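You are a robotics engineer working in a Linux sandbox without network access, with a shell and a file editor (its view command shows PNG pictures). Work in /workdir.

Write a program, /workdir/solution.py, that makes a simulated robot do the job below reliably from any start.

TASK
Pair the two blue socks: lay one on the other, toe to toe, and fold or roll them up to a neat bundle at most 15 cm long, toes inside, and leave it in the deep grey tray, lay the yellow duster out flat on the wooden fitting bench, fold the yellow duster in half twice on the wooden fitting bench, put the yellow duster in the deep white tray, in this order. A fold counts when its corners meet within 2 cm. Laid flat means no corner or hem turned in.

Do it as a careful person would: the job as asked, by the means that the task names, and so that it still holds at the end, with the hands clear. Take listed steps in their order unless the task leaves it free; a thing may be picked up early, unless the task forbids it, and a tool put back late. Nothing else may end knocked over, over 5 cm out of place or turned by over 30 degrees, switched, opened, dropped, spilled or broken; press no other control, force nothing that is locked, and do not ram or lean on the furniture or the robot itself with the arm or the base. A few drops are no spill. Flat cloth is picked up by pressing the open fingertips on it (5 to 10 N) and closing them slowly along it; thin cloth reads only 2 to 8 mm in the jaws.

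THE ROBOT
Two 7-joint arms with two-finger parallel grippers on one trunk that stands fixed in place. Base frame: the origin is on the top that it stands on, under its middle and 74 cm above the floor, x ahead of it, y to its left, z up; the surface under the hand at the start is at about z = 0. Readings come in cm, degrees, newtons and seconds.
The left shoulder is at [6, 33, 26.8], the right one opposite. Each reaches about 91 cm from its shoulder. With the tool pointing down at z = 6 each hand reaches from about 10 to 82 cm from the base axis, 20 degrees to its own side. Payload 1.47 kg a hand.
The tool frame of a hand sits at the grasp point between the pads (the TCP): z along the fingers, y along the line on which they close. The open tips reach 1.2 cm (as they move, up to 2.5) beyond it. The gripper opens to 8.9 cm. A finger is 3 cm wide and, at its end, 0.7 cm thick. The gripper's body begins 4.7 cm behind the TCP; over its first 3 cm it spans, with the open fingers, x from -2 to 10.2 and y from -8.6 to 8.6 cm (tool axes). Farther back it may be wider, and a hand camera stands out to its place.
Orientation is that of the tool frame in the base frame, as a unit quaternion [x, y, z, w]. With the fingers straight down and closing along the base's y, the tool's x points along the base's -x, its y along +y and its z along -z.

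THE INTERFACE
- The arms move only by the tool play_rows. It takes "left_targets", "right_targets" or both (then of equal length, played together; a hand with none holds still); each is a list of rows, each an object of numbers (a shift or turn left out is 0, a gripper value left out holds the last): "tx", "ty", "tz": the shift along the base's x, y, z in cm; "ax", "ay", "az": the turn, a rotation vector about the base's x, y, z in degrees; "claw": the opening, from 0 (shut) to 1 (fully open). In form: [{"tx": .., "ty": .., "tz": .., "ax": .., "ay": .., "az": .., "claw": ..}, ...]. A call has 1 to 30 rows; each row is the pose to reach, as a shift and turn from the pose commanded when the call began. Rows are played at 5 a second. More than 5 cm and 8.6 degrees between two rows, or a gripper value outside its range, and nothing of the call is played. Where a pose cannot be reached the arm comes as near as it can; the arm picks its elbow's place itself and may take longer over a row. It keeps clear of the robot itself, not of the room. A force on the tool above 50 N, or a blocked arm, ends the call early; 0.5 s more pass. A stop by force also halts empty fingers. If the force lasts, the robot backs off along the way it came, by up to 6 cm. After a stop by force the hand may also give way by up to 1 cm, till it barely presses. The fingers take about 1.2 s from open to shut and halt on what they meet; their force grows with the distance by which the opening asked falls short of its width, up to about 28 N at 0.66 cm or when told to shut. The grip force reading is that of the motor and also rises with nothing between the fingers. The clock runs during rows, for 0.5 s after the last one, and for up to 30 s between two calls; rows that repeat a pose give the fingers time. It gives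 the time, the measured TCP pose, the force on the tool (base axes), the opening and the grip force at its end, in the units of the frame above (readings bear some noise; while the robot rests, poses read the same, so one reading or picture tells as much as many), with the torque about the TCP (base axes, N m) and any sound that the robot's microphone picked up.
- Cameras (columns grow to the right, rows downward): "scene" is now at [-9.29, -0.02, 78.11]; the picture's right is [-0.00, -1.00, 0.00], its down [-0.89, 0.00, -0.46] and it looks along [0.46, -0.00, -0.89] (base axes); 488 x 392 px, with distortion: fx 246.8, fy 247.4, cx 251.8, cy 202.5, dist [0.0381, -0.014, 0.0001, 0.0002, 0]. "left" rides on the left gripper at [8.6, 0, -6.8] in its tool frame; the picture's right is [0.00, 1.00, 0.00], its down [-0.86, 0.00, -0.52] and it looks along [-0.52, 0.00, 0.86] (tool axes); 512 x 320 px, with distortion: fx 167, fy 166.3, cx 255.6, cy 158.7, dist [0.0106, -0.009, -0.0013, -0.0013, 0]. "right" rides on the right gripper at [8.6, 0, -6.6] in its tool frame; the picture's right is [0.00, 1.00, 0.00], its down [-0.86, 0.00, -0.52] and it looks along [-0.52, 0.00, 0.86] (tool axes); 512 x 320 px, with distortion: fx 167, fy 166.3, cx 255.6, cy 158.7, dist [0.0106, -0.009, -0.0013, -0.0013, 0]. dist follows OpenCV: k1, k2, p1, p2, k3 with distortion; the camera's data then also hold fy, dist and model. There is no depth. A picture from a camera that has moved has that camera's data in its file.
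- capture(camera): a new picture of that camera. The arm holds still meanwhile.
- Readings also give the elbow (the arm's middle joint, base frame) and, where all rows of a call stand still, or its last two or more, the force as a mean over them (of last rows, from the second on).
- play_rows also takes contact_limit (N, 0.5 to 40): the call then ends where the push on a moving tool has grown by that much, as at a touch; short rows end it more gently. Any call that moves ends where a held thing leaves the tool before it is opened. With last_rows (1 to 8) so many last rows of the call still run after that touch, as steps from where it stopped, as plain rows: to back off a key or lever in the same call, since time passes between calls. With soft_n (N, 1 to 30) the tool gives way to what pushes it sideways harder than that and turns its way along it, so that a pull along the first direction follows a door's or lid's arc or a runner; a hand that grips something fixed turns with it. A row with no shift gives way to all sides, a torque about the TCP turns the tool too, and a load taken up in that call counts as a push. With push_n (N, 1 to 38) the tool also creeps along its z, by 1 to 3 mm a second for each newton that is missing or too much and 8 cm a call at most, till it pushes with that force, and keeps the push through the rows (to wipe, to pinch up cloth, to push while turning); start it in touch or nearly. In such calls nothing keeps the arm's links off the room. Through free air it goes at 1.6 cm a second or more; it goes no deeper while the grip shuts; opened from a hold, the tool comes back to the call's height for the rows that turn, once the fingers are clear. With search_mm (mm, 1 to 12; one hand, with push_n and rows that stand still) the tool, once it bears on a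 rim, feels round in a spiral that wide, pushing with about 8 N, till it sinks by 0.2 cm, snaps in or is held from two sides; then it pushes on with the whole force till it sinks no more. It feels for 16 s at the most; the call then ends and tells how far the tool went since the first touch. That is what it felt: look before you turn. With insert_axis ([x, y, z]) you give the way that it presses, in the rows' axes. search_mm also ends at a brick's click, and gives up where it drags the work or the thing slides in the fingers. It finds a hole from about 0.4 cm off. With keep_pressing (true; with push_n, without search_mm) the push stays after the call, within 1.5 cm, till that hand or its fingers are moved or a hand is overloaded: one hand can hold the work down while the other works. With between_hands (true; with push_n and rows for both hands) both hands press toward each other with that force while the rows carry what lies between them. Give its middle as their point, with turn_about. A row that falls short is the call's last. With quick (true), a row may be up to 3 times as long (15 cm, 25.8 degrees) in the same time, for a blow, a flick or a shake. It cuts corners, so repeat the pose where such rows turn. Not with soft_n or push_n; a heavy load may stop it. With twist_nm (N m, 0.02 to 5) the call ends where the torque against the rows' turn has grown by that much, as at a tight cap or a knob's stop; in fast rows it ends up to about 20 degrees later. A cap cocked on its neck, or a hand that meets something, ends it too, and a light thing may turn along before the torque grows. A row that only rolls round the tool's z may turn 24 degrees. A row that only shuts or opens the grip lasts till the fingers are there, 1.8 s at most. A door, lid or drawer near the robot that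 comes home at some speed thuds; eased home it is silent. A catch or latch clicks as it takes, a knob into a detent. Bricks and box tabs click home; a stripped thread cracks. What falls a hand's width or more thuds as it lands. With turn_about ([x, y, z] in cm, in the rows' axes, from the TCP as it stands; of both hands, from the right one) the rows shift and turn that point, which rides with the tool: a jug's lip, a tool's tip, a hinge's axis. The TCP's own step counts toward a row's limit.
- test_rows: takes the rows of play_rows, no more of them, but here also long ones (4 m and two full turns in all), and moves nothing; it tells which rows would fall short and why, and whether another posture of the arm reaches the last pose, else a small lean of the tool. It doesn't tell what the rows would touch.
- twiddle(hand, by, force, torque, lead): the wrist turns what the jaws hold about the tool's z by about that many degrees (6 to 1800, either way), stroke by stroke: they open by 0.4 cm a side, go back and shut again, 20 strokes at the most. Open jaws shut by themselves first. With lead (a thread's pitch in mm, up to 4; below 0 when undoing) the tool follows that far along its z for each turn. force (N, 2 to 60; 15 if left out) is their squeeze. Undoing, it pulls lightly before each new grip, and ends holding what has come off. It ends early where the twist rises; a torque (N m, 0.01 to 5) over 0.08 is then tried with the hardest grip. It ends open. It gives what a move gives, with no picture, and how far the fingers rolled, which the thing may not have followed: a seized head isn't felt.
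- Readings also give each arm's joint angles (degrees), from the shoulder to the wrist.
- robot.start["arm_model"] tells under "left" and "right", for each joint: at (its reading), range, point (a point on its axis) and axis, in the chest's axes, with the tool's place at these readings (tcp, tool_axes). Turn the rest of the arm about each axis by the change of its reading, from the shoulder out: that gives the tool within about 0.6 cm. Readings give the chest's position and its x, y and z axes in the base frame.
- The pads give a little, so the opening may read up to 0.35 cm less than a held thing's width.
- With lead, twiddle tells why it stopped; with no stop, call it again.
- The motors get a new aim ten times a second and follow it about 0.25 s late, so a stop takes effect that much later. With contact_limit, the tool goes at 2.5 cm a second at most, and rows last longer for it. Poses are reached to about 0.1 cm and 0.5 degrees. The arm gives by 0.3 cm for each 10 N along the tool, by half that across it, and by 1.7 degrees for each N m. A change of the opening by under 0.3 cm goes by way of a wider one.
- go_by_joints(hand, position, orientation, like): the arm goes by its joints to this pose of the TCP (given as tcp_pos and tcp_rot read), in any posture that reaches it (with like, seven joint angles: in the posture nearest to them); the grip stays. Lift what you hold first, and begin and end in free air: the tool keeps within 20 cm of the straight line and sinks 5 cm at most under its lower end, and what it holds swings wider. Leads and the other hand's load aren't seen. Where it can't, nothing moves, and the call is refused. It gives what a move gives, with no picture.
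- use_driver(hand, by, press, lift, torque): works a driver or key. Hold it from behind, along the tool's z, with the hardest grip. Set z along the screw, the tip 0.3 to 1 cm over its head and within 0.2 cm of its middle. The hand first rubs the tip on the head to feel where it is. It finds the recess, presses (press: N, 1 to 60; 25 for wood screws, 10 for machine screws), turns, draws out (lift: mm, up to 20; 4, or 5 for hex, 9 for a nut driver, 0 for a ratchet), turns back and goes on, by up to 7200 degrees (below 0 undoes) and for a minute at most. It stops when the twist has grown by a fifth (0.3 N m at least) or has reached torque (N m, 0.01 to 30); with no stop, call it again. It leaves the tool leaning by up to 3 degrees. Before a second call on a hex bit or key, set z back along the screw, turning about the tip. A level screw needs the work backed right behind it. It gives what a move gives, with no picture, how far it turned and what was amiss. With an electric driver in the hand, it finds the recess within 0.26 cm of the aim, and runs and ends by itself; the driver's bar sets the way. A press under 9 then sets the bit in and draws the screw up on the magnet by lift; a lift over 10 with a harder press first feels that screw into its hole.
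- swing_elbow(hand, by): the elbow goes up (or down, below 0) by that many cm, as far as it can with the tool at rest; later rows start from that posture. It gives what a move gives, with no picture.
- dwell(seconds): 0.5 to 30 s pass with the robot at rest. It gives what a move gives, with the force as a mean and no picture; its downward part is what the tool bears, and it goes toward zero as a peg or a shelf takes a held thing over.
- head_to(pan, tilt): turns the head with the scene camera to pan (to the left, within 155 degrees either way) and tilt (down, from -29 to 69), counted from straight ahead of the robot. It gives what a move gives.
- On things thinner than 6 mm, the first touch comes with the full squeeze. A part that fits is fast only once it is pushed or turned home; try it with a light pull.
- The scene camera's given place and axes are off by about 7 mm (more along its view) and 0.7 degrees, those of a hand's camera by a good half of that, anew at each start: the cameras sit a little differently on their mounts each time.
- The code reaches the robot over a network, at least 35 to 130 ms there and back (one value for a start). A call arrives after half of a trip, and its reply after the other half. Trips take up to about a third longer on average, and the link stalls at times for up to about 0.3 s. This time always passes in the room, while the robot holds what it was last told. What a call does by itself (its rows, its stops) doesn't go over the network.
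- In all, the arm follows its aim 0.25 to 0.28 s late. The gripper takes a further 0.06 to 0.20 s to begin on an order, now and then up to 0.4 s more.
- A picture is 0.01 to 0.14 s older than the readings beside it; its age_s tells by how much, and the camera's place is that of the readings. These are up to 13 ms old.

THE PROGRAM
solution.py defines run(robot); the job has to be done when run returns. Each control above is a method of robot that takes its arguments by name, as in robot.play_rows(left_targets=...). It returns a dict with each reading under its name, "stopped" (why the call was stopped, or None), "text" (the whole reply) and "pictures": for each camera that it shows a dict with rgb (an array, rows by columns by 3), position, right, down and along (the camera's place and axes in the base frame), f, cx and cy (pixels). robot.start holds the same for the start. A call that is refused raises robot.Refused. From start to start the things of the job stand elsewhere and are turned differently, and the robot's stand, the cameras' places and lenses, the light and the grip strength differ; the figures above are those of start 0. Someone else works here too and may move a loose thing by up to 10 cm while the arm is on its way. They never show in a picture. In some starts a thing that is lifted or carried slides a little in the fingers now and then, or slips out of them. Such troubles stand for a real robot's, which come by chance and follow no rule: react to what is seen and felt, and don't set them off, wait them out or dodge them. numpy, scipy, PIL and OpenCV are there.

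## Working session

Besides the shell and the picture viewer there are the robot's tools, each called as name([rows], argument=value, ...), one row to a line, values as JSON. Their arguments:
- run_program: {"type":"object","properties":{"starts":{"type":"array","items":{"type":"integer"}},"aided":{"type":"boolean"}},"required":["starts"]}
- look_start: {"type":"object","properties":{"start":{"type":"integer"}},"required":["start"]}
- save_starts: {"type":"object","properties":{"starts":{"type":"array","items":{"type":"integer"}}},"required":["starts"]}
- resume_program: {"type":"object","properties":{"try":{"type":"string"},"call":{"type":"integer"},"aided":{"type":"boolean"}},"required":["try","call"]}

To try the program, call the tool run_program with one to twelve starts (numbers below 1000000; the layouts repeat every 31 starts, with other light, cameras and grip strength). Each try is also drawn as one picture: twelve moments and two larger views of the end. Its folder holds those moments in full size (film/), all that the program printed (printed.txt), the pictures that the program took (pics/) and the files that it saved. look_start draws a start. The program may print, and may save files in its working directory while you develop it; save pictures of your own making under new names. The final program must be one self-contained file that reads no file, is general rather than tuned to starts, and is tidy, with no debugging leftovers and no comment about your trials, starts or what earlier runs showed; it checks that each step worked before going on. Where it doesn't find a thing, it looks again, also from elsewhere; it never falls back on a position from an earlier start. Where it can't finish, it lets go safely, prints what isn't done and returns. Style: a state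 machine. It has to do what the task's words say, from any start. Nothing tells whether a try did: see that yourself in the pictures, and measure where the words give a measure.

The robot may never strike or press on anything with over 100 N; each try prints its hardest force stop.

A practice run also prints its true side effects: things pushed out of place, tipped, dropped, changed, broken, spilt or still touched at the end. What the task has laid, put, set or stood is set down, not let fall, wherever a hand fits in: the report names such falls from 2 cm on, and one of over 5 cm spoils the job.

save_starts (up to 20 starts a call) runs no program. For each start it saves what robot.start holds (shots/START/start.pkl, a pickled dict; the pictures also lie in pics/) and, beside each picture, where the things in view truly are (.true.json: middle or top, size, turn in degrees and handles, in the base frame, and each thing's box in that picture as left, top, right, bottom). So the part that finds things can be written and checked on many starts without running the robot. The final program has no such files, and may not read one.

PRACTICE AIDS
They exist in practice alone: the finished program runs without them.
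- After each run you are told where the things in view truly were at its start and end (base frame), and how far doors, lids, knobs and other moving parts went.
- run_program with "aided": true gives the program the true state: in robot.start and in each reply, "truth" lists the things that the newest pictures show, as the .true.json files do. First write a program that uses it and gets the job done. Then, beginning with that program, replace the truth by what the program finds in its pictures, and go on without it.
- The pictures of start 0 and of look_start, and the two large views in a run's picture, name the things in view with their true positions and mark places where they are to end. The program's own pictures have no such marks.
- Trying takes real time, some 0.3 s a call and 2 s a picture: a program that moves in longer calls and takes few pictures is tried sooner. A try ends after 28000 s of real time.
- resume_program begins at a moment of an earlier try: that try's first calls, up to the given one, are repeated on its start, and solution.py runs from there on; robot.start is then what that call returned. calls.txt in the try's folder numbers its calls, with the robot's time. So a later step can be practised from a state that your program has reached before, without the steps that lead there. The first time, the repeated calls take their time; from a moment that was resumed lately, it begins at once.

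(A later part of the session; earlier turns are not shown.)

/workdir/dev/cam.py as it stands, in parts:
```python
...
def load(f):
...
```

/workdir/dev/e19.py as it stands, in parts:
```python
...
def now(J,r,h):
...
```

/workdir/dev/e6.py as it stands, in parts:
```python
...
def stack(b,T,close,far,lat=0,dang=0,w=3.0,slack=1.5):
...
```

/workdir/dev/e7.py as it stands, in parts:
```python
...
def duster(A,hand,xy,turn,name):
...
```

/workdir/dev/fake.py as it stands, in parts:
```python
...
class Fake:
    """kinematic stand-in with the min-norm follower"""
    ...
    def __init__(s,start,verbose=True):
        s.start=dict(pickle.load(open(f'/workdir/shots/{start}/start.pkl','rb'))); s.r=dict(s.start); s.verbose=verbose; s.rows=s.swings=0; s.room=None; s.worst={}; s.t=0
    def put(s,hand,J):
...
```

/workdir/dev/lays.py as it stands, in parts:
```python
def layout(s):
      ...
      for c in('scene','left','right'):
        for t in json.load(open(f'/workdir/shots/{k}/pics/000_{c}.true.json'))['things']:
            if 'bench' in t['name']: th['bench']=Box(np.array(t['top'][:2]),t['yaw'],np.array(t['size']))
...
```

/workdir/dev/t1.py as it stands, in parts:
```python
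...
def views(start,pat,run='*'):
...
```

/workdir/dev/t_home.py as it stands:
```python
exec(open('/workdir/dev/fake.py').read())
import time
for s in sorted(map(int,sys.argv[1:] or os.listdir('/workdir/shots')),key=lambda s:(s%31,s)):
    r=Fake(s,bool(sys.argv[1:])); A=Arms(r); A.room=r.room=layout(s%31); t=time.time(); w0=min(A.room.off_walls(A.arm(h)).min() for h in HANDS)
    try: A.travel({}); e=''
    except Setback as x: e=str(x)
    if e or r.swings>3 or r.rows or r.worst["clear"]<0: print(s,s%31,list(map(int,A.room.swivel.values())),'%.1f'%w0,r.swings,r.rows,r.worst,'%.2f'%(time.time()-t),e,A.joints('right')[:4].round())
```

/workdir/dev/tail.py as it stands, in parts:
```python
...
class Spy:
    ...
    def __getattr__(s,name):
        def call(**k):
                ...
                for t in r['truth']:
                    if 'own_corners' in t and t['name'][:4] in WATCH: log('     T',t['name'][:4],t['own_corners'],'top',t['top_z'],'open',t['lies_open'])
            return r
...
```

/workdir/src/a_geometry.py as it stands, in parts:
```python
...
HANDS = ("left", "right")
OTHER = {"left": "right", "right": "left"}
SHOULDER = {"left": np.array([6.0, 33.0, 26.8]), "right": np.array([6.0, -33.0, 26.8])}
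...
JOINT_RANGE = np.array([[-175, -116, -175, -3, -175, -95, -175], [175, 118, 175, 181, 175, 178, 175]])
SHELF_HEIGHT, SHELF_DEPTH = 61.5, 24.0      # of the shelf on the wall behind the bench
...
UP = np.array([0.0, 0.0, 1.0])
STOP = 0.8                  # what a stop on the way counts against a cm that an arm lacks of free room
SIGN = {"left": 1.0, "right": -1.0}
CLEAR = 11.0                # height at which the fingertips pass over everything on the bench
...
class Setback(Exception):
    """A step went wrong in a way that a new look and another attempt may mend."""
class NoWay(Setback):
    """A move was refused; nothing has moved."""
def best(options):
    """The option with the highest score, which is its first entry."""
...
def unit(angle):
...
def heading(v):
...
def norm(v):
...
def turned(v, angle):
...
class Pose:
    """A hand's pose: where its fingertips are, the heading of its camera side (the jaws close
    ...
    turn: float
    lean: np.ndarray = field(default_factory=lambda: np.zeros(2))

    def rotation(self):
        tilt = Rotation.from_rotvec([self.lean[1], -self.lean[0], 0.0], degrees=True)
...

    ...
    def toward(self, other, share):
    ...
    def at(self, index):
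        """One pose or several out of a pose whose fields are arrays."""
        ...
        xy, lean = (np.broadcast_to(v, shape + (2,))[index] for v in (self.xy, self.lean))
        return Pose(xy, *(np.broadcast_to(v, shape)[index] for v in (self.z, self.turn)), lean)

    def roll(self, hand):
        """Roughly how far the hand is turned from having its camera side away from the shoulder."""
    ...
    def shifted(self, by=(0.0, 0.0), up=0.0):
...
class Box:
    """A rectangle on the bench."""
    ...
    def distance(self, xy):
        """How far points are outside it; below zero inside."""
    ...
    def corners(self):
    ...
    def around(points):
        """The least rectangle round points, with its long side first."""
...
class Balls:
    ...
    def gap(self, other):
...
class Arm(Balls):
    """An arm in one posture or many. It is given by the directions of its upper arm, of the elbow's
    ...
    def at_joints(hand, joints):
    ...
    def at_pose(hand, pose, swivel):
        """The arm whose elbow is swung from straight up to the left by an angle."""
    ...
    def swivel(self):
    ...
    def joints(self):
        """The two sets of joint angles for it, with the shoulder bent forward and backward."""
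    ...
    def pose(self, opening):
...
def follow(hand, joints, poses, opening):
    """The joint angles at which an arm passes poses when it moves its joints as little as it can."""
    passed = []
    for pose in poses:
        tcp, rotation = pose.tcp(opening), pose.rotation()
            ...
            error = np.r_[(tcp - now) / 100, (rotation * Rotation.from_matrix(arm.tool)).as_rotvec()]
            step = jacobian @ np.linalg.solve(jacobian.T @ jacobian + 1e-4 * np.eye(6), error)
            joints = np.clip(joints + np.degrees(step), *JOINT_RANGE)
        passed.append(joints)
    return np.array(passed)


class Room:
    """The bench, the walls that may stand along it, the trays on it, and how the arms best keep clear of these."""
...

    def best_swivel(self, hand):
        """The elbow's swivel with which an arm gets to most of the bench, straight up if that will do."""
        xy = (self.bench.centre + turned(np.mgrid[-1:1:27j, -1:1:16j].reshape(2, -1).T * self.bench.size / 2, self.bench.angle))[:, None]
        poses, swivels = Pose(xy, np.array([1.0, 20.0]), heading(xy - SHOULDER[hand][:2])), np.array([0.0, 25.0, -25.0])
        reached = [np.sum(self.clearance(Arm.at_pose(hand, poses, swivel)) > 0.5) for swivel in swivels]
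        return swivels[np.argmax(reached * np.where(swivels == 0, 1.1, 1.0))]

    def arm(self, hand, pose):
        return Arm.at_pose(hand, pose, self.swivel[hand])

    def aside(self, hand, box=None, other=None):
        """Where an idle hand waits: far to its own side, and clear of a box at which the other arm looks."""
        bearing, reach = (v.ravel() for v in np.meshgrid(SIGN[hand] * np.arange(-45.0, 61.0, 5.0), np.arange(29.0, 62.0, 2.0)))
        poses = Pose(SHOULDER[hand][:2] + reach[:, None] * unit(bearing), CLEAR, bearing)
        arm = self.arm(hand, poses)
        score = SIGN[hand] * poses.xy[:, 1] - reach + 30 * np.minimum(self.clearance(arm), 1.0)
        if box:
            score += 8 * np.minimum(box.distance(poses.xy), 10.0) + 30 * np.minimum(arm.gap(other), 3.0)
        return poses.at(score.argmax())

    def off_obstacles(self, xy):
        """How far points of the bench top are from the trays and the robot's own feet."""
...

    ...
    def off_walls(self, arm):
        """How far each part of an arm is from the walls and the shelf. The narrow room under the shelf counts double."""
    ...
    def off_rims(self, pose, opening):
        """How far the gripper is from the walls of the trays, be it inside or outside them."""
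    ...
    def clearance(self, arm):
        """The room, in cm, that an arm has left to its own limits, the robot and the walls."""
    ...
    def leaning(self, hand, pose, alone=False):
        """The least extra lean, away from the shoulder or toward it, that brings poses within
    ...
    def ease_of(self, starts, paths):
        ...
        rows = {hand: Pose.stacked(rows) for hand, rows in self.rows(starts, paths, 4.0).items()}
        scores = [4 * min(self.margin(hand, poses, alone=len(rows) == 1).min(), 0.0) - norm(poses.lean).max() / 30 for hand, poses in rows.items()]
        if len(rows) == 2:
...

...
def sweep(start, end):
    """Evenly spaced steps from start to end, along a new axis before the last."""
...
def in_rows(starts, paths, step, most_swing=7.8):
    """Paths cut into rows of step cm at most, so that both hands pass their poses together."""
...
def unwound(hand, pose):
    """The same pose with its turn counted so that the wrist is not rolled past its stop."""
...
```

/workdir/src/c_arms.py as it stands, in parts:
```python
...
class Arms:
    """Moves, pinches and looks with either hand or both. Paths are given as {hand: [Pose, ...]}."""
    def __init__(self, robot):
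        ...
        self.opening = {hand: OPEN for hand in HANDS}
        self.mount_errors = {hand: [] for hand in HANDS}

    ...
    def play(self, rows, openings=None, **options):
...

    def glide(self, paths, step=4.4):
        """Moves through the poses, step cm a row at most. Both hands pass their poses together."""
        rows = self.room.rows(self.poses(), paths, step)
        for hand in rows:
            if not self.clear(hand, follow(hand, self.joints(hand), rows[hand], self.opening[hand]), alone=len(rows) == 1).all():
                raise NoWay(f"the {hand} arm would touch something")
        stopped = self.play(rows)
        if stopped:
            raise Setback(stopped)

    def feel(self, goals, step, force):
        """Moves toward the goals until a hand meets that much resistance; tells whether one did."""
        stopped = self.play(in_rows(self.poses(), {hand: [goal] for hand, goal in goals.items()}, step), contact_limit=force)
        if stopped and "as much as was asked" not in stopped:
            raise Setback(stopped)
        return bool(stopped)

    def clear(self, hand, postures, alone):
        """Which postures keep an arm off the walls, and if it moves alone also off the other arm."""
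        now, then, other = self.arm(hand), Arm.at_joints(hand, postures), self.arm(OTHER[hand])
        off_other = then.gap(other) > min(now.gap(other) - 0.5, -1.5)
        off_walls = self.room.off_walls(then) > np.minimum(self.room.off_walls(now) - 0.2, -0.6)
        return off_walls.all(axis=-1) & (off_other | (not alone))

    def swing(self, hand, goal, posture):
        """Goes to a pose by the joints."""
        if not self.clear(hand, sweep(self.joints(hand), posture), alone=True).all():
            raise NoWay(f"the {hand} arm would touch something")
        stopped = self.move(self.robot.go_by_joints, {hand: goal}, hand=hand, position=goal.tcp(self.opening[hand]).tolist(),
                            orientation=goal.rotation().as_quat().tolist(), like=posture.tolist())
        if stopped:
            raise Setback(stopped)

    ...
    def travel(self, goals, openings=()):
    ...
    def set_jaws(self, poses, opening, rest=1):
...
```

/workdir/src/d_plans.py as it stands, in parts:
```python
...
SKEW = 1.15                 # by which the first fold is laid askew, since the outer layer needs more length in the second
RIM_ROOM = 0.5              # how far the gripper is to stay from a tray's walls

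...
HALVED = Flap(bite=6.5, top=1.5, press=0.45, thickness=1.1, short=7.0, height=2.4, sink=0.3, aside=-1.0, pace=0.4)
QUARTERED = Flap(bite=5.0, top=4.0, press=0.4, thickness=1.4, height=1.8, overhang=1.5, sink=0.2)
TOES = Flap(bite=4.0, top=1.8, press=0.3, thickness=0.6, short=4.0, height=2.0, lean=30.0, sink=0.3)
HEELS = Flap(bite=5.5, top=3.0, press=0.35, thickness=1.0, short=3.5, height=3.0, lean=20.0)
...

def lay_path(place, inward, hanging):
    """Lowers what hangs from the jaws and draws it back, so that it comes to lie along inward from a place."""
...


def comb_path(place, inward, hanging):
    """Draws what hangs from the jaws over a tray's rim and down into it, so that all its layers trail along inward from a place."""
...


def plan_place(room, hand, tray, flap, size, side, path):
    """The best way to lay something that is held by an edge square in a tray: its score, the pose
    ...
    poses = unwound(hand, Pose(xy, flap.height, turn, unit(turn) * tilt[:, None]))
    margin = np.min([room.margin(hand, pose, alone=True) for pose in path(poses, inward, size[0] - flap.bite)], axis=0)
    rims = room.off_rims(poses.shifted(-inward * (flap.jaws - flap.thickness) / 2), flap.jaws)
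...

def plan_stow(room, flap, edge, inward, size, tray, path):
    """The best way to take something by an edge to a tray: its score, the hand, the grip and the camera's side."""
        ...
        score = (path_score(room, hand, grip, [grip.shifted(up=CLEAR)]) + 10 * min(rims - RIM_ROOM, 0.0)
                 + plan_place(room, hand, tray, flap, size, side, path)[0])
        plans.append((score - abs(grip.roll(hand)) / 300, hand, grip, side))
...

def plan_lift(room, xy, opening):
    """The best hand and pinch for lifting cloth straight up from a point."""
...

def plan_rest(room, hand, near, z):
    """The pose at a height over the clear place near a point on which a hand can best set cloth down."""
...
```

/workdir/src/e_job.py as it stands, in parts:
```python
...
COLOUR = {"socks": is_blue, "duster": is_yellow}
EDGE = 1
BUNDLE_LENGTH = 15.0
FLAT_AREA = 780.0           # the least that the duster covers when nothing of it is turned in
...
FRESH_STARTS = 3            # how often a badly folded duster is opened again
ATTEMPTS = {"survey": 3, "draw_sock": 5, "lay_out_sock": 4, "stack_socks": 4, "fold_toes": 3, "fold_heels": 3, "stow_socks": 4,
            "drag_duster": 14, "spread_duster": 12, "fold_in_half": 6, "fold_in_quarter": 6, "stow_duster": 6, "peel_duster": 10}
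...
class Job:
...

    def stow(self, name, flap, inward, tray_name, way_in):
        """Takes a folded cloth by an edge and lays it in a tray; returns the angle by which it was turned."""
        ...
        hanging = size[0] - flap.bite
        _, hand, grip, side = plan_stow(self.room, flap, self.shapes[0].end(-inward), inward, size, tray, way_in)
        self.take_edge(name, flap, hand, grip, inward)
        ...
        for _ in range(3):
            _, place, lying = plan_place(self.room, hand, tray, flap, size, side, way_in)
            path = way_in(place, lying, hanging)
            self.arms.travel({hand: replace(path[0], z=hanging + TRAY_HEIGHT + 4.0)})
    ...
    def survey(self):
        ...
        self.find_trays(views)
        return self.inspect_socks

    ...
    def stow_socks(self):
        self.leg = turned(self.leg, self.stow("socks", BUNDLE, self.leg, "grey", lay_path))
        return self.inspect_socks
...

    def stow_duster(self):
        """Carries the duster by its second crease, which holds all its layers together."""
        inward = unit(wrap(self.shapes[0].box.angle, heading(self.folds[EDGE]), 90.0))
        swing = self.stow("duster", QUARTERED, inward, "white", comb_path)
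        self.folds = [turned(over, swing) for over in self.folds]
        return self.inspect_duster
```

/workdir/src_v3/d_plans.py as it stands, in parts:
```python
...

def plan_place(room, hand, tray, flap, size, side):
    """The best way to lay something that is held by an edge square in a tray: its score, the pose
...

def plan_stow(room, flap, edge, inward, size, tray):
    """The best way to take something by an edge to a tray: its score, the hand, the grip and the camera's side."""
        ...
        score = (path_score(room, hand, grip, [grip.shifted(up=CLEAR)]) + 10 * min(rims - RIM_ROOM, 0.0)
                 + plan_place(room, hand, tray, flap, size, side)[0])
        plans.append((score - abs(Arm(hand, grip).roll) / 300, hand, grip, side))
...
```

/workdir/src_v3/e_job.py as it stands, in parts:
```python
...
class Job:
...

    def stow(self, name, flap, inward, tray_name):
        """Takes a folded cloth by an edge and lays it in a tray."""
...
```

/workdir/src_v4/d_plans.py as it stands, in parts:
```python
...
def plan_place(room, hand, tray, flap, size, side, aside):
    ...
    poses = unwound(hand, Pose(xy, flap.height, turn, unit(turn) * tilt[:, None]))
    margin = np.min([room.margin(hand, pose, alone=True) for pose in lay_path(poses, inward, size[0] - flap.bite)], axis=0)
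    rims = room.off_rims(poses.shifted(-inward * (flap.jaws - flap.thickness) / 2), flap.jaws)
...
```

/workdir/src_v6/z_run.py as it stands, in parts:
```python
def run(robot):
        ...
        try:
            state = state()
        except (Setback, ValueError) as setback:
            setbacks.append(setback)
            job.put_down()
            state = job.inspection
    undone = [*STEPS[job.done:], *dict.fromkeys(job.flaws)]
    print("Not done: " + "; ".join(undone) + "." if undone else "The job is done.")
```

```bash
cd /workdir; python - <<'E'
s=open('src/d_plans.py').read()
a=s.index("def comb_path("); b=s.index("def plan_place(")
s=s[:a]+s[b:]
s=s.replace("QUARTERED = Flap(bite=5.0, top=4.0, press=0.4, thickness=1.4, height=1.8, overhang=1.5, sink=0.2)\n","")
a=s.index("def plan_lift("); b=s.index("def plan_rest(")
s=s[:a]+'''def plan_middle(room, hand, box, z):
    """The best pose for open jaws in the middle of a square and in line with it, with its score."""
    turn, tilt = (v.ravel() for v in np.meshgrid(box.angle + np.arange(4) * 90.0, np.arange(-20.0, 21.0, 5.0)))
    poses = unwound(hand, Pose(box.centre, z, turn, unit(turn) * tilt[:, None]))
    margin = np.minimum(room.margin(hand, poses, alone=True), room.leaning(hand, poses.shifted(up=CLEAR), alone=True)[1])
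    score = (3 * np.minimum(margin - 0.5, 0.0) + 5 * np.minimum(room.off_rims(poses, GATHER_JAWS) - RIM_ROOM, 0.0)
             - np.abs(tilt) / 10 - np.abs(poses.roll(hand)) / 300)
    return score.max(), poses.at(score.argmax())


'''+s[b:]
s=s.replace("RIM_ROOM = 0.5 ","GATHER_JAWS, GATHER_PRESS = 8.8, 0.6     # for the ridge by which the folded duster is carried\nRIM_ROOM = 0.5 ")
s=s.replace("def plan_place(room, hand, tray, flap, size, side, path):","def plan_place(room, hand, tray, flap, size, side):").replace("for pose in path(poses, inward","for pose in lay_path(poses, inward")
s=s.replace("def plan_stow(room, flap, edge, inward, size, tray, path):","def plan_stow(room, flap, edge, inward, size, tray):").replace("size, side, path)[0])","size, side)[0])")
open('src/d_plans.py','w').write(s)
s=open('src/e_job.py').read()
s=s.replace("EDGE = 1\n","")
s=s.replace("def stow(self, name, flap, inward, tray_name, way_in):","def stow(self, name, flap, inward, tray_name):").replace("tray, way_in)","tray)").replace("side, way_in)","side)").replace("way_in(place","lay_path(place").replace('"grey", lay_path)','"grey")')
a=s.index("    def stow_duster(")
s=s[:a]+'''    def stow_duster(self):
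        """Gathers a ridge in the middle of the duster, carries it by that, and draws it flat again in the tray."""
        shape, tray = self.shapes[0], self.room.trays["white"]
        plans = [(*plan_middle(self.room, hand, shape.box, 1.0), hand) for hand in HANDS]
        _, grip, hand = best((score + plan_middle(self.room, hand, tray, 1.4)[0], grip, hand) for score, grip, hand in plans)
        self.take("duster", shape, {hand: grip}, GATHER_JAWS, 3.0, GATHER_PRESS)
        self.arms.glide({hand: [self.arms.pose(hand).shifted(up=up) for up in (2.0, CLEAR + 2.0)]}, 1.5)
        for _ in range(3):
            place = plan_middle(self.room, hand, tray, 1.4)[1]
            self.arms.travel({hand: replace(place, z=CLEAR + 2.0)})
            self.arms.check_hold([hand])
            if not tray_gone(self.arms.picture(hand), tray):
                self.places["duster"] = tray
                self.folds = [turned(over, place.turn - grip.turn) for over in self.folds]
                height = self.arms.touch({hand: place}, 3.5)[hand]
                self.arms.set_jaws({hand: replace(place, z=height - GATHER_PRESS / 2)}, GATHER_JAWS)
                self.arms.glide({hand: [replace(place, z=z) for z in (4.0, CLEAR)]}, 2.0)
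                return self.inspect_duster
            tray = self.find_tray("white")
        raise Setback("the white tray is not where it was seen")
'''
open('src/e_job.py','w').write(s)
E
cat > dev/t_dry.py <<'E'
exec(open('/workdir/dev/fake.py').read())
import time,traceback
shift_since=lambda *a:np.zeros(2); tray_gone=lambda *a:False
def poly(P):
    g=Grid(P.mean(0),30.,0.1); m=np.zeros(g.points.shape[:2],np.uint8); cv2.fillPoly(m,[((P-g.origin)/0.1).round().astype(np.int32)[:,::-1]],1); return Shape(g,m>0,np.ones_like(m,bool))
def things(l,name):
    out={}
    for k in [l]+[x for x in map(int,os.listdir('/workdir/shots')) if x%31==l and x!=l]:
        for c in('scene','left','right'):
            for t in json.load(open(f'/workdir/shots/{k}/pics/000_{c}.true.json'))['things']:
                if name in t['name']: out[tuple(np.round(np.array(t['centre'][:2])/2))]=np.array(t['own_corners'])[:,:2]
    return list(out.values())
def fit(A,B):
    a,b=A.mean(0),B.mean(0); U,_,V=np.linalg.svd((A-a).T@(B-b)); return lambda P:(P-a)@(U@V)+b
v=pv(views(0,'*inspect_socks0*','028')[0]); S0=cloth_in(v,is_blue,v.position[:2],half=45.); T0=things(0,'sock')[0]; S0=min(S0,key=lambda s:norm(s.centre-T0.mean(0)))
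if os.environ.get('SW'): Room.best_swivel=lambda s,h:float(os.environ['SW'])*(h=='right')
for l in list(map(int,sys.argv[1:])) or range(31):
    r=Fake(l,False); J=Job(r); R=J.room=J.arms.room=r.room=layout(l); A=J.arms; A.travel({}); A.picture=lambda c:None; out=[]; cpu=time.time()
    def find_tray(n): A.look(replace(R.trays[n],size=R.trays[n].size+4)); return R.trays[n]
    J.find_tray=find_tray
    def step(name,sh,only=None):
        def find(n): b=Box.around(np.vstack([s.outline for s in sh])); A.look(replace(b,size=b.size+5)); return sh
        J.find=find; r.worst={}; nm='look'
        try:
            nxt=getattr(J,'inspect_'+name)(); nm=nxt and nxt.__name__
            if nxt and not nm.startswith('insp'): nxt()
            bad={k:x for k,x in r.worst.items() if x<{'wall':-.3,'clear':-1,'range':2}[k]}
            if bad: out.append(f'{nm} {bad}'.replace("'",''))
            return nm
        except Setback as e: out.append(f'{nm} !{e}'); J.put_down(); return nm
    if len(R.trays)<2: print(l,'no trays'); continue
    socks=[poly(fit(T0,T)(S0.outline)) for T in things(l,'sock')[:2]]
    if len(socks)==2:
        if step('socks',socks)=='draw_sock':
            try: J.stack_socks()
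            except Setback as e: out.append(f'stack !{e}'); J.put_down()
        if J.stack:
            low=J.stack.lower; J.leg=low.leg; step('socks',[low.shape])
            for L in(22.,12.): step('socks',[poly(Box(low.cuff-low.leg*L/2,heading(low.leg),np.array([L,10.])).corners())])
            step('socks',[poly(Box(R.trays['grey'].centre,R.trays['grey'].angle,np.array([12,10.])).corners())])
    else: out.append('NOSOCKS')
    fs=sorted(f for f in glob.glob('/workdir/runs/0[23]*/views/*inspect_duster0*') if int(f.split('start')[1].split('/')[0])%31==l); seq=[]
    for f in fs[::max(len(fs)//5,1)][:5]:
        v=pv(f); sh=J.patches(v,'duster',v.position[:2])
        if sh and sh[0].whole: J.folds=[]; J.areas=[]; seq.append(step('duster',sh))
    if not fs:
        v=pv(views(0,'*inspect_duster0*','028')[0]); sh=cloth_in(v,is_yellow,v.position[:2],half=45.)[0]; step('duster',[poly(sh.outline-sh.centre+R.duster['centre'][:2])])
    J.sites=J.sites or Sites(R); i=J.sites.score.argmax(); sp=J.spread or Spread(0,0,J.sites.centre[i],J.sites.ahead[i],J.sites.across[i]); J.folds=[]
    for c,a in((sp.centre,sp.ahead),(J.sites.centre[i],J.sites.ahead[i])):
        step('duster',[poly(Box(c,heading(a),np.array([28.2,29.8])).corners())])
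        if not J.folds: out.append('NOFOLD'); continue
        step('duster',[poly(replace(J.places['duster'],size=np.array([J.hem+.5,J.side/2+.4])).corners())])
        if len(J.folds)<2: continue
        step('duster',[poly(Box(J.places['duster'].centre,heading(J.folds[0]),np.array([J.side/2+.4,J.hem/2+1])).corners())])
    print(l,int(R.swivel['right']),f'cpu{time.time()-cpu:.0f} sw{r.swings} el{getattr(r,"elbows",0)}',' | '.join(out),flush=True)
E
(python dev/t_dry.py $(seq 0 2 30) > /tmp/d0.txt 2>&1 &  python dev/t_dry.py $(seq 1 2 30) > /tmp/d1.txt 2>&1; wait); cat /tmp/d0.txt /tmp/d1.txt | sort -n | cut -c1-420
```

```text
0 0 cpu8 sw55 el0 
1 25 cpu8 sw56 el0 fold_in_half !the right arm would touch something | fold_in_half !the right arm would touch something
2 25 cpu12 sw61 el0 fold_in_half {clear: -7.8} | drag_duster {clear: -7.8} | fold_in_half !the right arm would touch something | fold_in_quarter !the right arm would touch something | fold_in_half !the right arm would touch something | fold_in_quarter !the right arm would touch something
3 25 cpu8 sw59 el0 spread_duster !the right arm would touch something
4 0 cpu10 sw61 el0 
5 25 cpu3 sw19 el0 drag_duster !the right arm would touch something | look !the right arm would touch something | look !the right arm would touch something | look !the right arm would touch something | look !the right arm would touch something | NOFOLD | look !the right arm would touch something | NOFOLD
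6 25 cpu7 sw50 el0 fold_in_half !the right arm would touch something | fold_in_half !the right arm would touch something
7 0 cpu10 sw64 el0 
8 0 cpu9 sw65 el0 
9 0 cpu9 sw65 el0 
10 25 cpu11 sw59 el0 spread_duster !the right arm would touch something | fold_in_half {wall: -0.6}
11 0 cpu9 sw66 el0 
12 25 cpu7 sw46 el0 fold_in_quarter !the left arm would touch something | fold_in_quarter !the left arm would touch something
13 25 cpu10 sw58 el0 spread_duster !the right arm would touch something | fold_in_half !the right arm would touch something | fold_in_quarter !the right arm would touch something | fold_in_half !the right arm would touch something | fold_in_quarter !the right arm would touch something
14 25 cpu8 sw18 el0 spread_duster !the right arm would touch something | look !the right arm would touch something | look !the right arm would touch something | look !the right arm would touch something | look !the right arm would touch something | NOFOLD | look !the right arm would touch something | NOFOLD
15 0 cpu10 sw55 el0 
16 25 cpu8 sw20 el0 spread_duster !the right arm would touch something | look !the right arm would touch something | look !the right arm would touch something | look !the right arm would touch something | NOFOLD | look !the right arm would touch something | NOFOLD
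17 no trays
18 no trays
19 0 cpu9 sw67 el0 
20 0 cpu10 sw62 el0 
21 25 cpu4 sw44 el0 
22 25 cpu7 sw48 el0 fold_in_half !the right arm would touch something | fold_in_quarter !the right arm would touch something | fold_in_half !the right arm would touch something | fold_in_quarter !the right arm would touch something
23 no trays
24 25 cpu8 sw52 el0 
25 25 cpu5 sw41 el0 
26 0 cpu6 sw48 el0 
27 25 cpu6 sw44 el0 
28 25 cpu6 sw46 el0 fold_in_quarter !the left arm would touch something | fold_in_quarter !the left arm would touch something
29 25 cpu8 sw49 el0 fold_in_half !the right arm would touch something | fold_in_quarter !the right arm would touch something | fold_in_half !the right arm would touch something | fold_in_quarter !the right arm would touch something
30 0 cpu8 sw67 el0 spread_duster !the right arm would touch something
```

```bash
cd /workdir; python - <<'E'
s=open('dev/t_dry.py').read()
s=s.replace("for l in list(map","""_clear=Arms.clear
def clear(A,hand,Q,alone):
    ok=_clear(A,hand,Q,alone); who=sys._getframe(1).f_code.co_name
    if not ok.all() and os.environ.get('V'):
        a=Arm.at_joints(hand,Q); g=A.room.off_walls(a); d=g-np.minimum(A.room.off_walls(A.arm(hand))-.2,-.6); i,b=np.unravel_index(d.argmin(),d.shape); gap=a.gap(A.arm(OTHER[hand]))
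        P=Arm.at_joints(hand,Q[i]).pose(0.)
        print('   ',who,sys._getframe(2).f_code.co_name,hand,f'rows{len(Q)} first{ok.argmin()} worst{i} ball{b} {g[i,b]:.1f} nominal{A.room.off_walls(A.room.arm(hand,P))[b]:.1f} other{gap.min():.1f} sw{A.arm(hand).swivel():.0f}>{a.swivel()[i]:.0f}',A.joints(hand)[:4].round(),Q[i,:4].round(),P.xy.round(),round(P.z),P.lean.round())
    return ok
Arms.clear=clear
for l in list(map""")
s=s.replace("    if len(R.trays)<2: print(l,'no trays'); continue\n","    for k in('white','grey'): R.trays.setdefault(k,Box(R.bench.centre+unit(R.bench.angle)*-52,0.,np.full(2,20.)))\n")
open('dev/t_dry.py','w').write(s)
E
(V=1 python dev/t_dry.py 1 2 3 5 10 12 > /tmp/d0.txt 2>&1 &  V=1 python dev/t_dry.py 13 14 16 22 30 > /tmp/d1.txt 2>&1; wait); cat /tmp/d0.txt /tmp/d1.txt | uniq | cut -c1-200 | grep -v "^[0-9]" | awk '!s[$0]++'
```

```text
    glide fold_in_half right rows13 first11 worst11 ball1 -1.4 nominal14.2 other8.3 sw26>-7 [ 53.  40. -43. 111.] [ 91.  -7. -70. 151.] [ 39. -19.] 4 [0. 0.]
    glide fold_in_half right rows13 first11 worst11 ball1 -1.4 nominal14.2 other8.3 sw26>-7 [-127.  -40.  137.  111.] [-89.   7. 110. 151.] [ 39. -19.] 4 [0. 0.]
    glide fold_in_half right rows13 first6 worst6 ball1 -1.1 nominal8.4 other6.3 sw27>6 [ 57.  37. -48. 119.] [109.   6. -97. 141.] [ 45. -25.] 7 [-0.  0.]
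    glide touch right rows4 first3 worst3 ball1 -1.7 nominal9.3 other30.9 sw24>4 [ 137.   27. -126.  150.] [ 116.    4. -103.  156.] [ 39. -26.] 1 [0. 0.]
    glide spread_duster right rows18 first9 worst16 ball11 -4.2 nominal6.0 other-1.1 sw25>6 [-121.  -51.  147.   84.] [-86.  -8. 143.  93.] [31. 11.] 30 [0. 0.]
    glide let_go right rows4 first3 worst3 ball1 -1.3 nominal9.5 other41.3 sw-14>-27 [ 59. -18. -52. 168.] [ 53. -39. -42. 164.] [ 32. -26.] 9 [ 0. -0.]
    glide travel right rows3 first2 worst2 ball1 -2.2 nominal8.1 other40.7 sw-14>-29 [ 59. -18. -52. 168.] [ 53. -42. -40. 162.] [ 32. -26.] 11 [ 0. -0.]
    glide spread_duster right rows26 first13 worst24 ball3 -10.1 nominal18.2 other18.6 sw63>-83 [  5. -62.  32. 137.] [-76.  84.  75. 153.] [ 49. -15.] 1 [39. 16.]
    glide fold_over left rows5 first1 worst2 ball8 15.8 nominal15.8 other-2.2 sw3>2 [ 52.  17.  11. 128.] [ 51.  10.  12. 126.] [28. -9.] 8 [ 0. -0.]
    glide spread_duster right rows17 first11 worst16 ball1 -7.6 nominal6.6 other5.3 sw27>-18 [-83. -41. 135. 110.] [-54.  15.  84. 102.] [ 58. -12.] 30 [14.  6.]
    glide fold_in_half right rows13 first6 worst6 ball1 -1.1 nominal8.4 other6.3 sw27>6 [-123.  -37.  132.  119.] [-71.  -6.  83. 141.] [ 45. -25.] 7 [-0.  0.]
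    glide touch right rows4 first3 worst3 ball1 -1.7 nominal9.3 other30.9 sw24>4 [-43. -27.  54. 150.] [-64.  -4.  77. 156.] [ 39. -26.] 1 [0. 0.]
    glide let_go right rows4 first3 worst3 ball1 -1.0 nominal13.5 other12.0 sw12>-7 [-102.  -15.  129.  143.] [-90.   7. 114. 141.] [ 42. -16.] 9 [-0.  0.]
    glide travel right rows3 first2 worst2 ball1 -2.4 nominal13.2 other12.7 sw12>-10 [-102.  -15.  129.  143.] [-89.  10. 114. 140.] [ 42. -16.] 10 [0. 0.]
    glide let_go right rows4 first3 worst3 ball1 -2.8 nominal9.1 other11.7 sw13>-3 [ 83.  17. -50. 141.] [ 96.  -3. -65. 139.] [ 41. -12.] 9 [ 0. -0.]
    glide travel right rows3 first1 worst2 ball1 -5.9 nominal8.2 other12.4 sw13>-9 [ 83.  17. -50. 141.] [ 98.  -9. -66. 138.] [ 41. -12.] 11 [-0.  0.]
    glide spread_duster right rows20 first19 worst19 ball8 -0.9 nominal-0.9 other12.7 sw0>-1 [  7.  -1.   1. 112.] [-16. -10.  -7. 176.] [ 35. -42.] 1 [14. -5.]
```

```bash
cd /workdir; python - <<'E'
s=open('src/c_arms.py').read()
a=s.index("    def glide("); b=s.index("    def feel(")
s=s[:a]+'''    def glide(self, paths, step=4.4):
        """Moves through the poses, step cm a row at most. Both hands pass their poses together.
        Where a drifting elbow would bring an arm too near something, it is set right on the way."""
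        rows, just_set = self.room.rows(self.poses(), paths, step), False
        while any(rows.values()):
            counts = {hand: self.safe_rows(hand, rows[hand], alone=len(rows) == 1) for hand in rows}
            count = min(counts.values())
            if count == 0 and just_set:
                raise NoWay("an arm would touch something")
            stopped = self.play({hand: rows[hand][:count] for hand in rows})
            if stopped:
                raise Setback(stopped)
            rows, just_set = {hand: rows[hand][count:] for hand in rows}, True
            for hand in rows:
                if rows[hand] and counts[hand] == count:
                    self.set_elbow(hand)

    def safe_rows(self, hand, rows, alone):
        """How many of the rows can be played before the elbow has to be set right."""
        postures = follow(hand, self.joints(hand), rows, self.opening[hand])
        arm, unclear = Arm.at_joints(hand, postures), ~self.clear(hand, postures, alone)
        drifted = (np.abs(arm.swivel() - self.room.swivel[hand]) > 10.0) & (arm.tip[:, 2] > 2.5)
        return np.argmax(unclear | np.r_[False, drifted[:-1]]) if unclear.any() else len(rows)

    def set_elbow(self, hand):
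        """Brings an elbow to its planned swivel, in steps so small that the hand stays where it is."""
        pose, start = self.pose(hand), self.joints(hand)
        end = min(self.room.postures(hand, pose, self.opening[hand]), key=lambda end: np.abs(end - start).max())
        for posture in np.linspace(start, end, 1 + int(np.abs(end - start).max() / 22 + 0.85))[1:]:
            self.swing(hand, pose, follow(hand, posture, [pose], self.opening[hand])[0])

'''+s[b:]
s=s.replace('''        off_other = then.gap(other) > min(now.gap(other) - 0.5, -1.5)
        off_walls = self.room.off_walls(then) > np.minimum(self.room.off_walls(now) - 0.2, -0.6)
''','''        off_other = then.gap(other) + self.leeway > min(now.gap(other) - 0.5, -1.5)
        off_walls = self.room.off_walls(then) + self.leeway > np.minimum(self.room.off_walls(now) - 0.2, -0.6)
''')
s=s.replace("        self.mount_errors = {","        self.leeway = 0.0       # how much of the arms' safety margin may be used up\n        self.mount_errors = {")
open('src/c_arms.py','w').write(s)
s=open('dev/t_dry.py').read()
s=s.replace("and os.environ.get('V'):","and os.environ.get('V') and (who!='safe_rows' or not ok[0]):").replace("sys._getframe(2).f_code.co_name","[sys._getframe(k).f_code.co_name for k in range(2,6)][-3:]")
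s=s.replace("Arms.clear=clear","""Arms.clear=clear
_se=Arms.set_elbow
def se(A,h): n=A.robot.swings; _se(A,h); A.robot.elbows=getattr(A.robot,'elbows',0)+A.robot.swings-n
Arms.set_elbow=se""")
open('dev/t_dry.py','w').write(s)
E
(V=1 python dev/t_dry.py 1 2 6 13 14 16 17 22 23 29 30 > /tmp/d0.txt 2>&1 &  V=1 SW=0 python dev/t_dry.py 1 2 6 13 14 16 17 22 23 29 > /tmp/d1.txt 2>&1; wait); cat /tmp/d0.txt /tmp/d1.txt | uniq | cut -c1-250 | awk '!s[$0]++'
```

```text
1 25 cpu8 sw56 el2 
2 25 cpu12 sw63 el4 fold_in_half {clear: -7.8} | drag_duster {clear: -7.8}
6 25 cpu7 sw52 el2 fold_in_half {wall: -2.5, clear: -2.5} | fold_in_half {wall: -2.5, clear: -2.5}
13 25 cpu10 sw61 el5 
    swing ['se', 'glide', 'let_go'] right rows15 first3 worst14 ball1 -2.6 nominal14.2 other18.6 sw-5>-11 [-98.   7. 127. 157.] [-81.  12. 108. 156.] [ 35. -16.] 2 [ 0. -0.]
    safe_rows ['travel', 'look', 'find'] right rows2 first0 worst1 ball1 -8.7 nominal9.3 other18.9 sw-5>-20 [-98.   7. 127. 157.] [-103.   26.  134.  152.] [ 35. -16.] 11 [ 0. -0.]
    swing ['se', 'glide', 'travel'] right rows15 first3 worst14 ball1 -2.6 nominal14.2 other18.6 sw-5>-11 [-98.   7. 127. 157.] [-81.  12. 108. 156.] [ 35. -16.] 2 [ 0. -0.]
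14 25 cpu9 sw35 el3 spread_duster !the right arm would touch something | look !the right arm would touch something | NOFOLD | look !the right arm would touch something | NOFOLD
16 25 cpu10 sw63 el2 fold_in_half {wall: -2.5, clear: -2.5}
17 25 cpu7 sw50 el4 
22 25 cpu8 sw50 el4 
23 25 cpu7 sw52 el2 fold_in_half {wall: -2.5, clear: -2.5} | fold_in_half {wall: -2.5, clear: -2.5}
29 25 cpu8 sw51 el4 
    safe_rows ['spread_duster', 'step', '<module>'] right rows1 first0 worst0 ball8 -0.9 nominal-0.9 other7.7 sw0>-0 [-16. -13.   0. 172.] [-18. -10.  -1. 176.] [ 35. -42.] 1 [14. -5.]
30 0 cpu9 sw68 el1 spread_duster !an arm would touch something
1 0 cpu8 sw68 el0 drag_duster {wall: -0.4}
2 0 cpu12 sw52 el0 
6 0 cpu8 sw42 el0 
13 0 cpu10 sw51 el0 
14 0 cpu11 sw66 el0 
16 0 cpu11 sw53 el0 
17 0 cpu7 sw38 el0 
22 0 cpu8 sw39 el0 
    safe_rows ['fold_over', 'fold_in_quarter', 'step'] left rows4 first0 worst1 ball8 16.2 nominal16.2 other-2.4 sw0>0 [ 39.  10.   0. 135.] [ 39.   5.   0. 133.] [40.  5.] 8 [ 0. -0.]
    safe_rows ['travel', 'look', 'find'] left rows2 first0 worst1 ball8 16.2 nominal16.2 other-2.3 sw0>-0 [ 39.  10.   0. 135.] [ 39.   2.  -0. 131.] [40.  5.] 11 [ 0. -0.]
23 0 cpu7 sw25 el1 fold_in_quarter !an arm would touch something | look !an arm would touch something | look !an arm would touch something | look !an arm would touch something | look !an arm would touch something
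29 0 cpu8 sw40 el0 
```

```bash
cd /workdir; python - <<'E'
s=open('src/a_geometry.py').read()
a=s.index("    def best_swivel("); b=s.index("    def off_obstacles(")
s=s[:a]+'''    def best_swivel(self, hand):
        """An elbow that would stand under the shelf is kept swung away from the wall, and any other straight up."""
        under_shelf = self.wall_offsets[0] - SHOULDER[hand][:2] @ self.wall_normals[0] < SHELF_DEPTH + 15.0
        return -SWIVEL * np.sign(self.wall_normals[0, 1]) * under_shelf

    def arm(self, hand, pose):
        return Arm.at_pose(hand, pose, self.swivel[hand] + pose.swivel)

    def aside(self, hand, box=None, other=None):
        """Where an idle hand waits: far to its own side, and clear of a box at which the other arm looks."""
        bearing, reach, swivel = (v.ravel() for v in np.meshgrid(SIGN[hand] * np.arange(-45.0, 61.0, 5.0), np.arange(29.0, 62.0, 2.0), (0.0, SWIVEL)))
        poses = Pose(SHOULDER[hand][:2] + reach[:, None] * unit(bearing), CLEAR, bearing, swivel=swivel)
        arm = self.arm(hand, poses)
        score = SIGN[hand] * poses.xy[:, 1] - reach - swivel / 3 + 30 * np.minimum(self.clearance(arm), 1.0)
        if box:
            score += 8 * np.minimum(box.distance(poses.xy), 10.0) + 30 * np.minimum(arm.gap(other), 3.0)
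        return poses.at(score.argmax())

'''+s[b:]
s=s.replace('''    lean: np.ndarray = field(default_factory=lambda: np.zeros(2))
''','''    lean: np.ndarray = field(default_factory=lambda: np.zeros(2))
    swivel: float = 0.0     # by which the elbow is swung to the left of its usual place
''')
s=s.replace("        return Pose(xy, *(np.broadcast_to(v, shape)[index] for v in (self.z, self.turn)), lean)","        z, turn, swivel = (np.broadcast_to(v, shape)[index] for v in (self.z, self.turn, self.swivel))\n        return Pose(xy, z, turn, lean, swivel)")
s=s.replace("STOP = 0.8 ","SWIVEL = 25.0               # by which an elbow is swung from straight up where it needs room\nSTOP = 0.8 ")
s=s.replace("scores = [4 * min(self.margin","scores = [6 * min(self.margin")
open('src/a_geometry.py','w').write(s)
s=open('src/z_run.py').read()
s=s.replace('''            state = state()
        except (Setback, ValueError) as setback:
            setbacks.append(setback)
''','''            state = state()
            job.arms.leeway = 0.0
        except (Setback, ValueError) as setback:
            setbacks.append(setback)
            if isinstance(setback, NoWay) and state == job.inspection:
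                job.arms.leeway = min(job.arms.leeway + 1.0, 3.0)
''')
open('src/z_run.py','w').write(s)
E
(V=1 python dev/t_dry.py $(seq 0 2 30) > /tmp/d0.txt 2>&1 &  V=1 python dev/t_dry.py $(seq 1 2 30) > /tmp/d1.txt 2>&1; wait); cat /tmp/d0.txt /tmp/d1.txt | uniq | cut -c1-250 | awk '!s[$0]++'; python dev/t_home.py | cut -c1-120 | awk '$6>4 || $7>0 || /touch/'
```

```text
0 0 cpu9 sw55 el0 
2 0 cpu13 sw57 el0 
4 0 cpu10 sw61 el0 
6 0 cpu8 sw46 el0 
8 0 cpu9 sw65 el0 
10 25 cpu9 sw39 el7 spread_duster {wall: -0.4, range: 0.0} | look !the right hand fell short | NOFOLD | look !the right hand fell short | NOFOLD
    safe_rows ['fold_over', 'fold_in_quarter', 'step'] left rows4 first0 worst1 ball8 15.8 nominal15.8 other-2.2 sw-0>-0 [ 63.  14.  -0. 128.] [ 63.  10.  -0. 126.] [28. -9.] 8 [ 0. -0.]
12 25 cpu7 sw48 el2 fold_in_quarter !an arm would touch something | fold_in_quarter !an arm would touch something
14 0 cpu10 sw56 el0 
16 0 cpu11 sw64 el0 
18 0 cpu6 sw49 el0 
20 0 cpu10 sw62 el0 
22 0 cpu8 sw42 el0 
24 25 cpu8 sw52 el0 
26 0 cpu6 sw48 el0 
28 25 cpu6 sw48 el2 fold_in_quarter !an arm would touch something | fold_in_quarter !an arm would touch something
    safe_rows ['spread_duster', 'step', '<module>'] right rows1 first0 worst0 ball8 -0.9 nominal-0.9 other7.7 sw0>-0 [-16. -13.   0. 172.] [-18. -10.  -1. 176.] [ 35. -42.] 1 [14. -5.]
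30 0 cpu9 sw68 el1 spread_duster !an arm would touch something
1 0 cpu9 sw60 el0 drag_duster {wall: -0.4}
3 25 cpu8 sw61 el2 spread_duster {wall: -8.0, clear: -8.0}
    swing ['se', 'glide', 'let_go'] right rows15 first1 worst6 ball1 -10.4 nominal21.6 other29.0 sw-22>-35 [ 58. -29. -51. 167.] [ 12. -65. -26. 173.] [ 45. -36.] 38 [72. 11.]
    safe_rows ['travel', 'look', 'find'] right rows2 first0 worst1 ball1 -2.4 nominal8.1 other40.9 sw-22>-31 [ 58. -29. -51. 167.] [ 55. -43. -42. 162.] [ 32. -26.] 11 [ 0. -0.]
    swing ['se', 'glide', 'travel'] right rows15 first1 worst7 ball1 -11.7 nominal21.5 other36.1 sw-23>-33 [ 59. -29. -52. 167.] [ 15. -73. -20. 174.] [ 43. -32.] 43 [78. 17.]
    safe_rows ['travel', 'look', 'find'] right rows2 first0 worst1 ball1 -2.5 nominal8.1 other40.9 sw-23>-32 [ 59. -29. -52. 167.] [ 56. -44. -42. 162.] [ 32. -26.] 11 [ 0. -0.]
    swing ['se', 'glide', 'travel'] right rows15 first1 worst8 ball1 -12.4 nominal22.7 other37.1 sw-23>-32 [ 59. -29. -52. 167.] [ 16. -79. -16. 175.] [ 41. -31.] 46 [83. 20.]
    safe_rows ['travel', 'look', 'find'] right rows2 first0 worst1 ball1 -2.5 nominal8.1 other41.0 sw-23>-33 [ 59. -29. -52. 167.] [ 56. -44. -43. 162.] [ 32. -26.] 11 [ 0. -0.]
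    swing ['se', 'glide', 'travel'] right rows15 first1 worst8 ball1 -12.6 nominal21.7 other37.1 sw-23>-33 [ 59. -29. -52. 167.] [ 18. -79. -16. 175.] [ 41. -29.] 45 [80. 24.]
    swing ['se', 'glide', 'travel'] right rows15 first1 worst8 ball1 -12.7 nominal21.3 other37.2 sw-24>-33 [ 59. -29. -53. 167.] [ 19. -79. -16. 175.] [ 41. -29.] 45 [79. 26.]
    safe_rows ['travel', 'look', 'find'] right rows2 first0 worst1 ball1 -2.5 nominal8.1 other41.0 sw-24>-33 [ 59. -29. -53. 167.] [ 56. -44. -43. 162.] [ 32. -26.] 11 [ 0. -0.]
    swing ['se', 'glide', 'travel'] right rows15 first1 worst9 ball1 -12.7 nominal25.5 other37.2 sw-24>-30 [ 59. -29. -53. 167.] [ 14. -85. -12. 176.] [ 39. -32.] 50 [90. 20.]
5 25 cpu4 sw25 el0 drag_duster !the right arm would touch something | look !the right arm would touch something | look !the right arm would touch something | look !the right arm would touch something | look !the right arm would touch something | NOFO
7 0 cpu10 sw64 el0 
9 0 cpu10 sw65 el0 
11 0 cpu10 sw66 el0 
13 0 cpu10 sw56 el0 
15 0 cpu10 sw55 el0 
17 0 cpu8 sw40 el0 
19 0 cpu9 sw67 el0 
21 25 cpu4 sw44 el0 
23 0 cpu7 sw40 el0 
25 25 cpu6 sw41 el0 
27 25 cpu7 sw44 el0 
29 0 cpu8 sw43 el0 
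```

```bash
cd /workdir; python - <<'E'
s=open('src/c_arms.py').read()
a=s.index("    def glide("); b=s.index("    def clear(")
s=s[:a]+'''    def steer(self, rows, **options):
        """Plays rows as far as they keep the arms clear, and sets elbows right on the way where they drift."""
        just_set = False
        while True:
            counts = {hand: self.safe_rows(hand, rows[hand], alone=len(rows) == 1) for hand in rows}
            count = min(counts.values())
            if count == 0 and just_set:
                raise NoWay("an arm would touch something")
            stopped = self.play({hand: rows[hand][:count] for hand in rows}, **options)
            rows, just_set = {hand: rows[hand][count:] for hand in rows}, True
            if stopped or not any(rows.values()):
                return stopped
            for hand in rows:
                if counts[hand] == count:
                    self.set_elbow(hand)

    def safe_rows(self, hand, rows, alone):
        """How many of the rows can be played before the elbow has to be set right."""
        postures = follow(hand, self.joints(hand), rows, self.opening[hand])
        arm, unclear = Arm.at_joints(hand, postures), ~self.clear(hand, postures, alone)
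        drift = np.abs(arm.swivel() - self.room.swivel[hand])
        if not unclear.any() and drift.max() < max(drift[0] + 3.0, 22.0):
            return len(rows)
        return np.argmax(np.r_[unclear, True] | np.r_[False, (drift > 10.0) & (arm.tip[:, 2] > 2.5)])

    def set_elbow(self, hand):
        """Brings an elbow to its usual swivel, in steps so small that the hand stays where it is."""
        pose = self.pose(hand)
        for _ in range(6):
            start, lack = self.joints(hand), self.room.swivel[hand] - self.arm(hand).swivel()
            if abs(lack) < 4.0:
                return
            ends = self.room.postures(hand, replace(pose, swivel=np.clip(lack, -13.0, 13.0) - lack), self.opening[hand])
            step = min(ends - start, key=lambda step: np.abs(step).max())
            posture = follow(hand, start + step * min(25.0 / np.abs(step).max(), 1.0), [pose], self.opening[hand])[0]
            if np.abs(posture - start).max() > 35.0 or not self.clear(hand, sweep(start, posture), alone=True).all():
                return
            self.swing(hand, pose, posture)

    def glide(self, paths, step=4.4):
        """Moves through the poses, step cm a row at most. Both hands pass their poses together."""
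        stopped = self.steer(self.room.rows(self.poses(), paths, step))
        if stopped:
            raise Setback(stopped)

    def feel(self, goals, step, force):
        """Moves toward the goals until a hand meets that much resistance; tells whether one did."""
        stopped = self.steer(in_rows(self.poses(), {hand: [goal] for hand, goal in goals.items()}, step), contact_limit=force)
        if stopped and "as much as was asked" not in stopped:
            raise Setback(stopped)
        return bool(stopped)

'''+s[b:]
open('src/c_arms.py','w').write(s)
s=open('src/a_geometry.py').read()
s=s.replace('''            step = jacobian @ np.linalg.solve(jacobian.T @ jacobian + 1e-4 * np.eye(6), error)
            joints = np.clip(joints + np.degrees(step), *JOINT_RANGE)
''','''            step = least_step(jacobian, error)
            stuck = np.clip(joints + step, *JOINT_RANGE) != joints + step
            joints = np.clip(joints + (least_step(jacobian * ~stuck[:, None], error) if stuck.any() else step), *JOINT_RANGE)
''').replace('''    passed = []
    for pose in poses:''','''    def least_step(jacobian, error):
        return np.degrees(jacobian @ np.linalg.solve(jacobian.T @ jacobian + 1e-4 * np.eye(6), error))

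    passed = []
    for pose in poses:''')
open('src/a_geometry.py','w').write(s)
s=open('dev/t_dry.py').read()
s=s.replace("Arms.set_elbow=se","""Arms.set_elbow=se
_feel=Arms.feel
def feel(A,goals,step,force):
    if len(goals)==2 and step==0.2:
        g0=norm(A.pose('left').xy-A.pose('right').xy); g1=norm(goals['left'].xy-goals['right'].xy); goals={h:A.pose(h).toward(g,max((27.6-g0)/(g1-g0),0.01)) for h,g in goals.items()}
    return _feel(A,goals,step,force)
Arms.feel=feel
_pf=plan_flap
def plan_flap(*a):
    p=_pf(*a)
    if p[0]<-3 and os.environ.get('V'): print('    flap',round(p[0],1),p[1],p[2].xy.round(),p[3].round())
    return p""")
open('dev/t_dry.py','w').write(s)
E
(V=1 python dev/t_dry.py 3 5 10 12 30 > /tmp/d0.txt 2>&1 &  V=1 python dev/t_dry.py 21 24 25 27 28 > /tmp/d1.txt 2>&1; wait); cat /tmp/d0.txt /tmp/d1.txt | uniq | cut -c1-250 | awk '!s[$0]++'
```

```text
    flap -5.6 left [45. 37.] [62. 19.]
    safe_rows ['feel', 'feel', 'spread_duster'] right rows3 first0 worst2 ball11 -1.7 nominal5.8 other7.2 sw15>13 [119.  13. -66.  93.] [120.  11. -66.  95.] [31. 11.] 30 [-0. -0.]
3 25 cpu8 sw64 el4 
    flap -9.1 left [56. 48.] [72. 30.]
    flap -6.7 left [78. 36.] [68. 19.]
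5 25 cpu8 sw61 el2 
    flap -9.6 left [52. 44.] [69. 26.]
    swing ['reach_for', 'fold_in_half', 'step'] right rows15 first5 worst5 ball11 -0.6 nominal4.4 other16.4 sw30>6 [100.  33. -63. 109.] [ 91.   7. -57. 127.] [39. -8.] 11 [-9. -2.]
10 25 cpu11 sw75 el19 spread_duster {clear: -1.1, range: 0.8}
    safe_rows ['glide', 'fold_over', 'fold_in_quarter'] left rows4 first0 worst1 ball8 15.8 nominal15.8 other-2.2 sw3>2 [ 52.  15.  11. 128.] [ 51.  10.  12. 126.] [28. -9.] 8 [ 0. -0.]
    safe_rows ['glide', 'travel', 'look'] left rows2 first0 worst0 ball8 15.8 nominal15.8 other-2.1 sw3>2 [ 52.  15.  11. 128.] [ 51.  11.  12. 127.] [28. -9.] 7 [0. 0.]
12 25 cpu7 sw36 el2 fold_in_half {range: 0.3} | fold_in_quarter !an arm would touch something | look !an arm would touch something | fold_in_half {range: 0.3} | fold_in_quarter !an arm would touch something | look !an arm would touch something
30 0 cpu8 sw66 el0 
    flap -8.3 left [45. 37.] [62. 19.]
21 25 cpu4 sw41 el1 
24 25 cpu8 sw51 el3 
    flap -10.9 left [52. 44.] [69. 26.]
25 25 cpu6 sw42 el2 fold_in_half {range: 0.9} | fold_in_quarter {range: 0.9} | fold_in_half {range: 0.9} | fold_in_quarter {range: 0.9}
    flap -9.0 left [56. 48.] [72. 30.]
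27 25 cpu6 sw44 el3 
    flap -9.1 left [52. 44.] [69. 27.]
28 25 cpu7 sw36 el2 fold_in_half {range: 0.3} | fold_in_quarter !an arm would touch something | look !an arm would touch something | fold_in_half {range: 0.3} | fold_in_quarter !an arm would touch something | look !an arm would touch something
```

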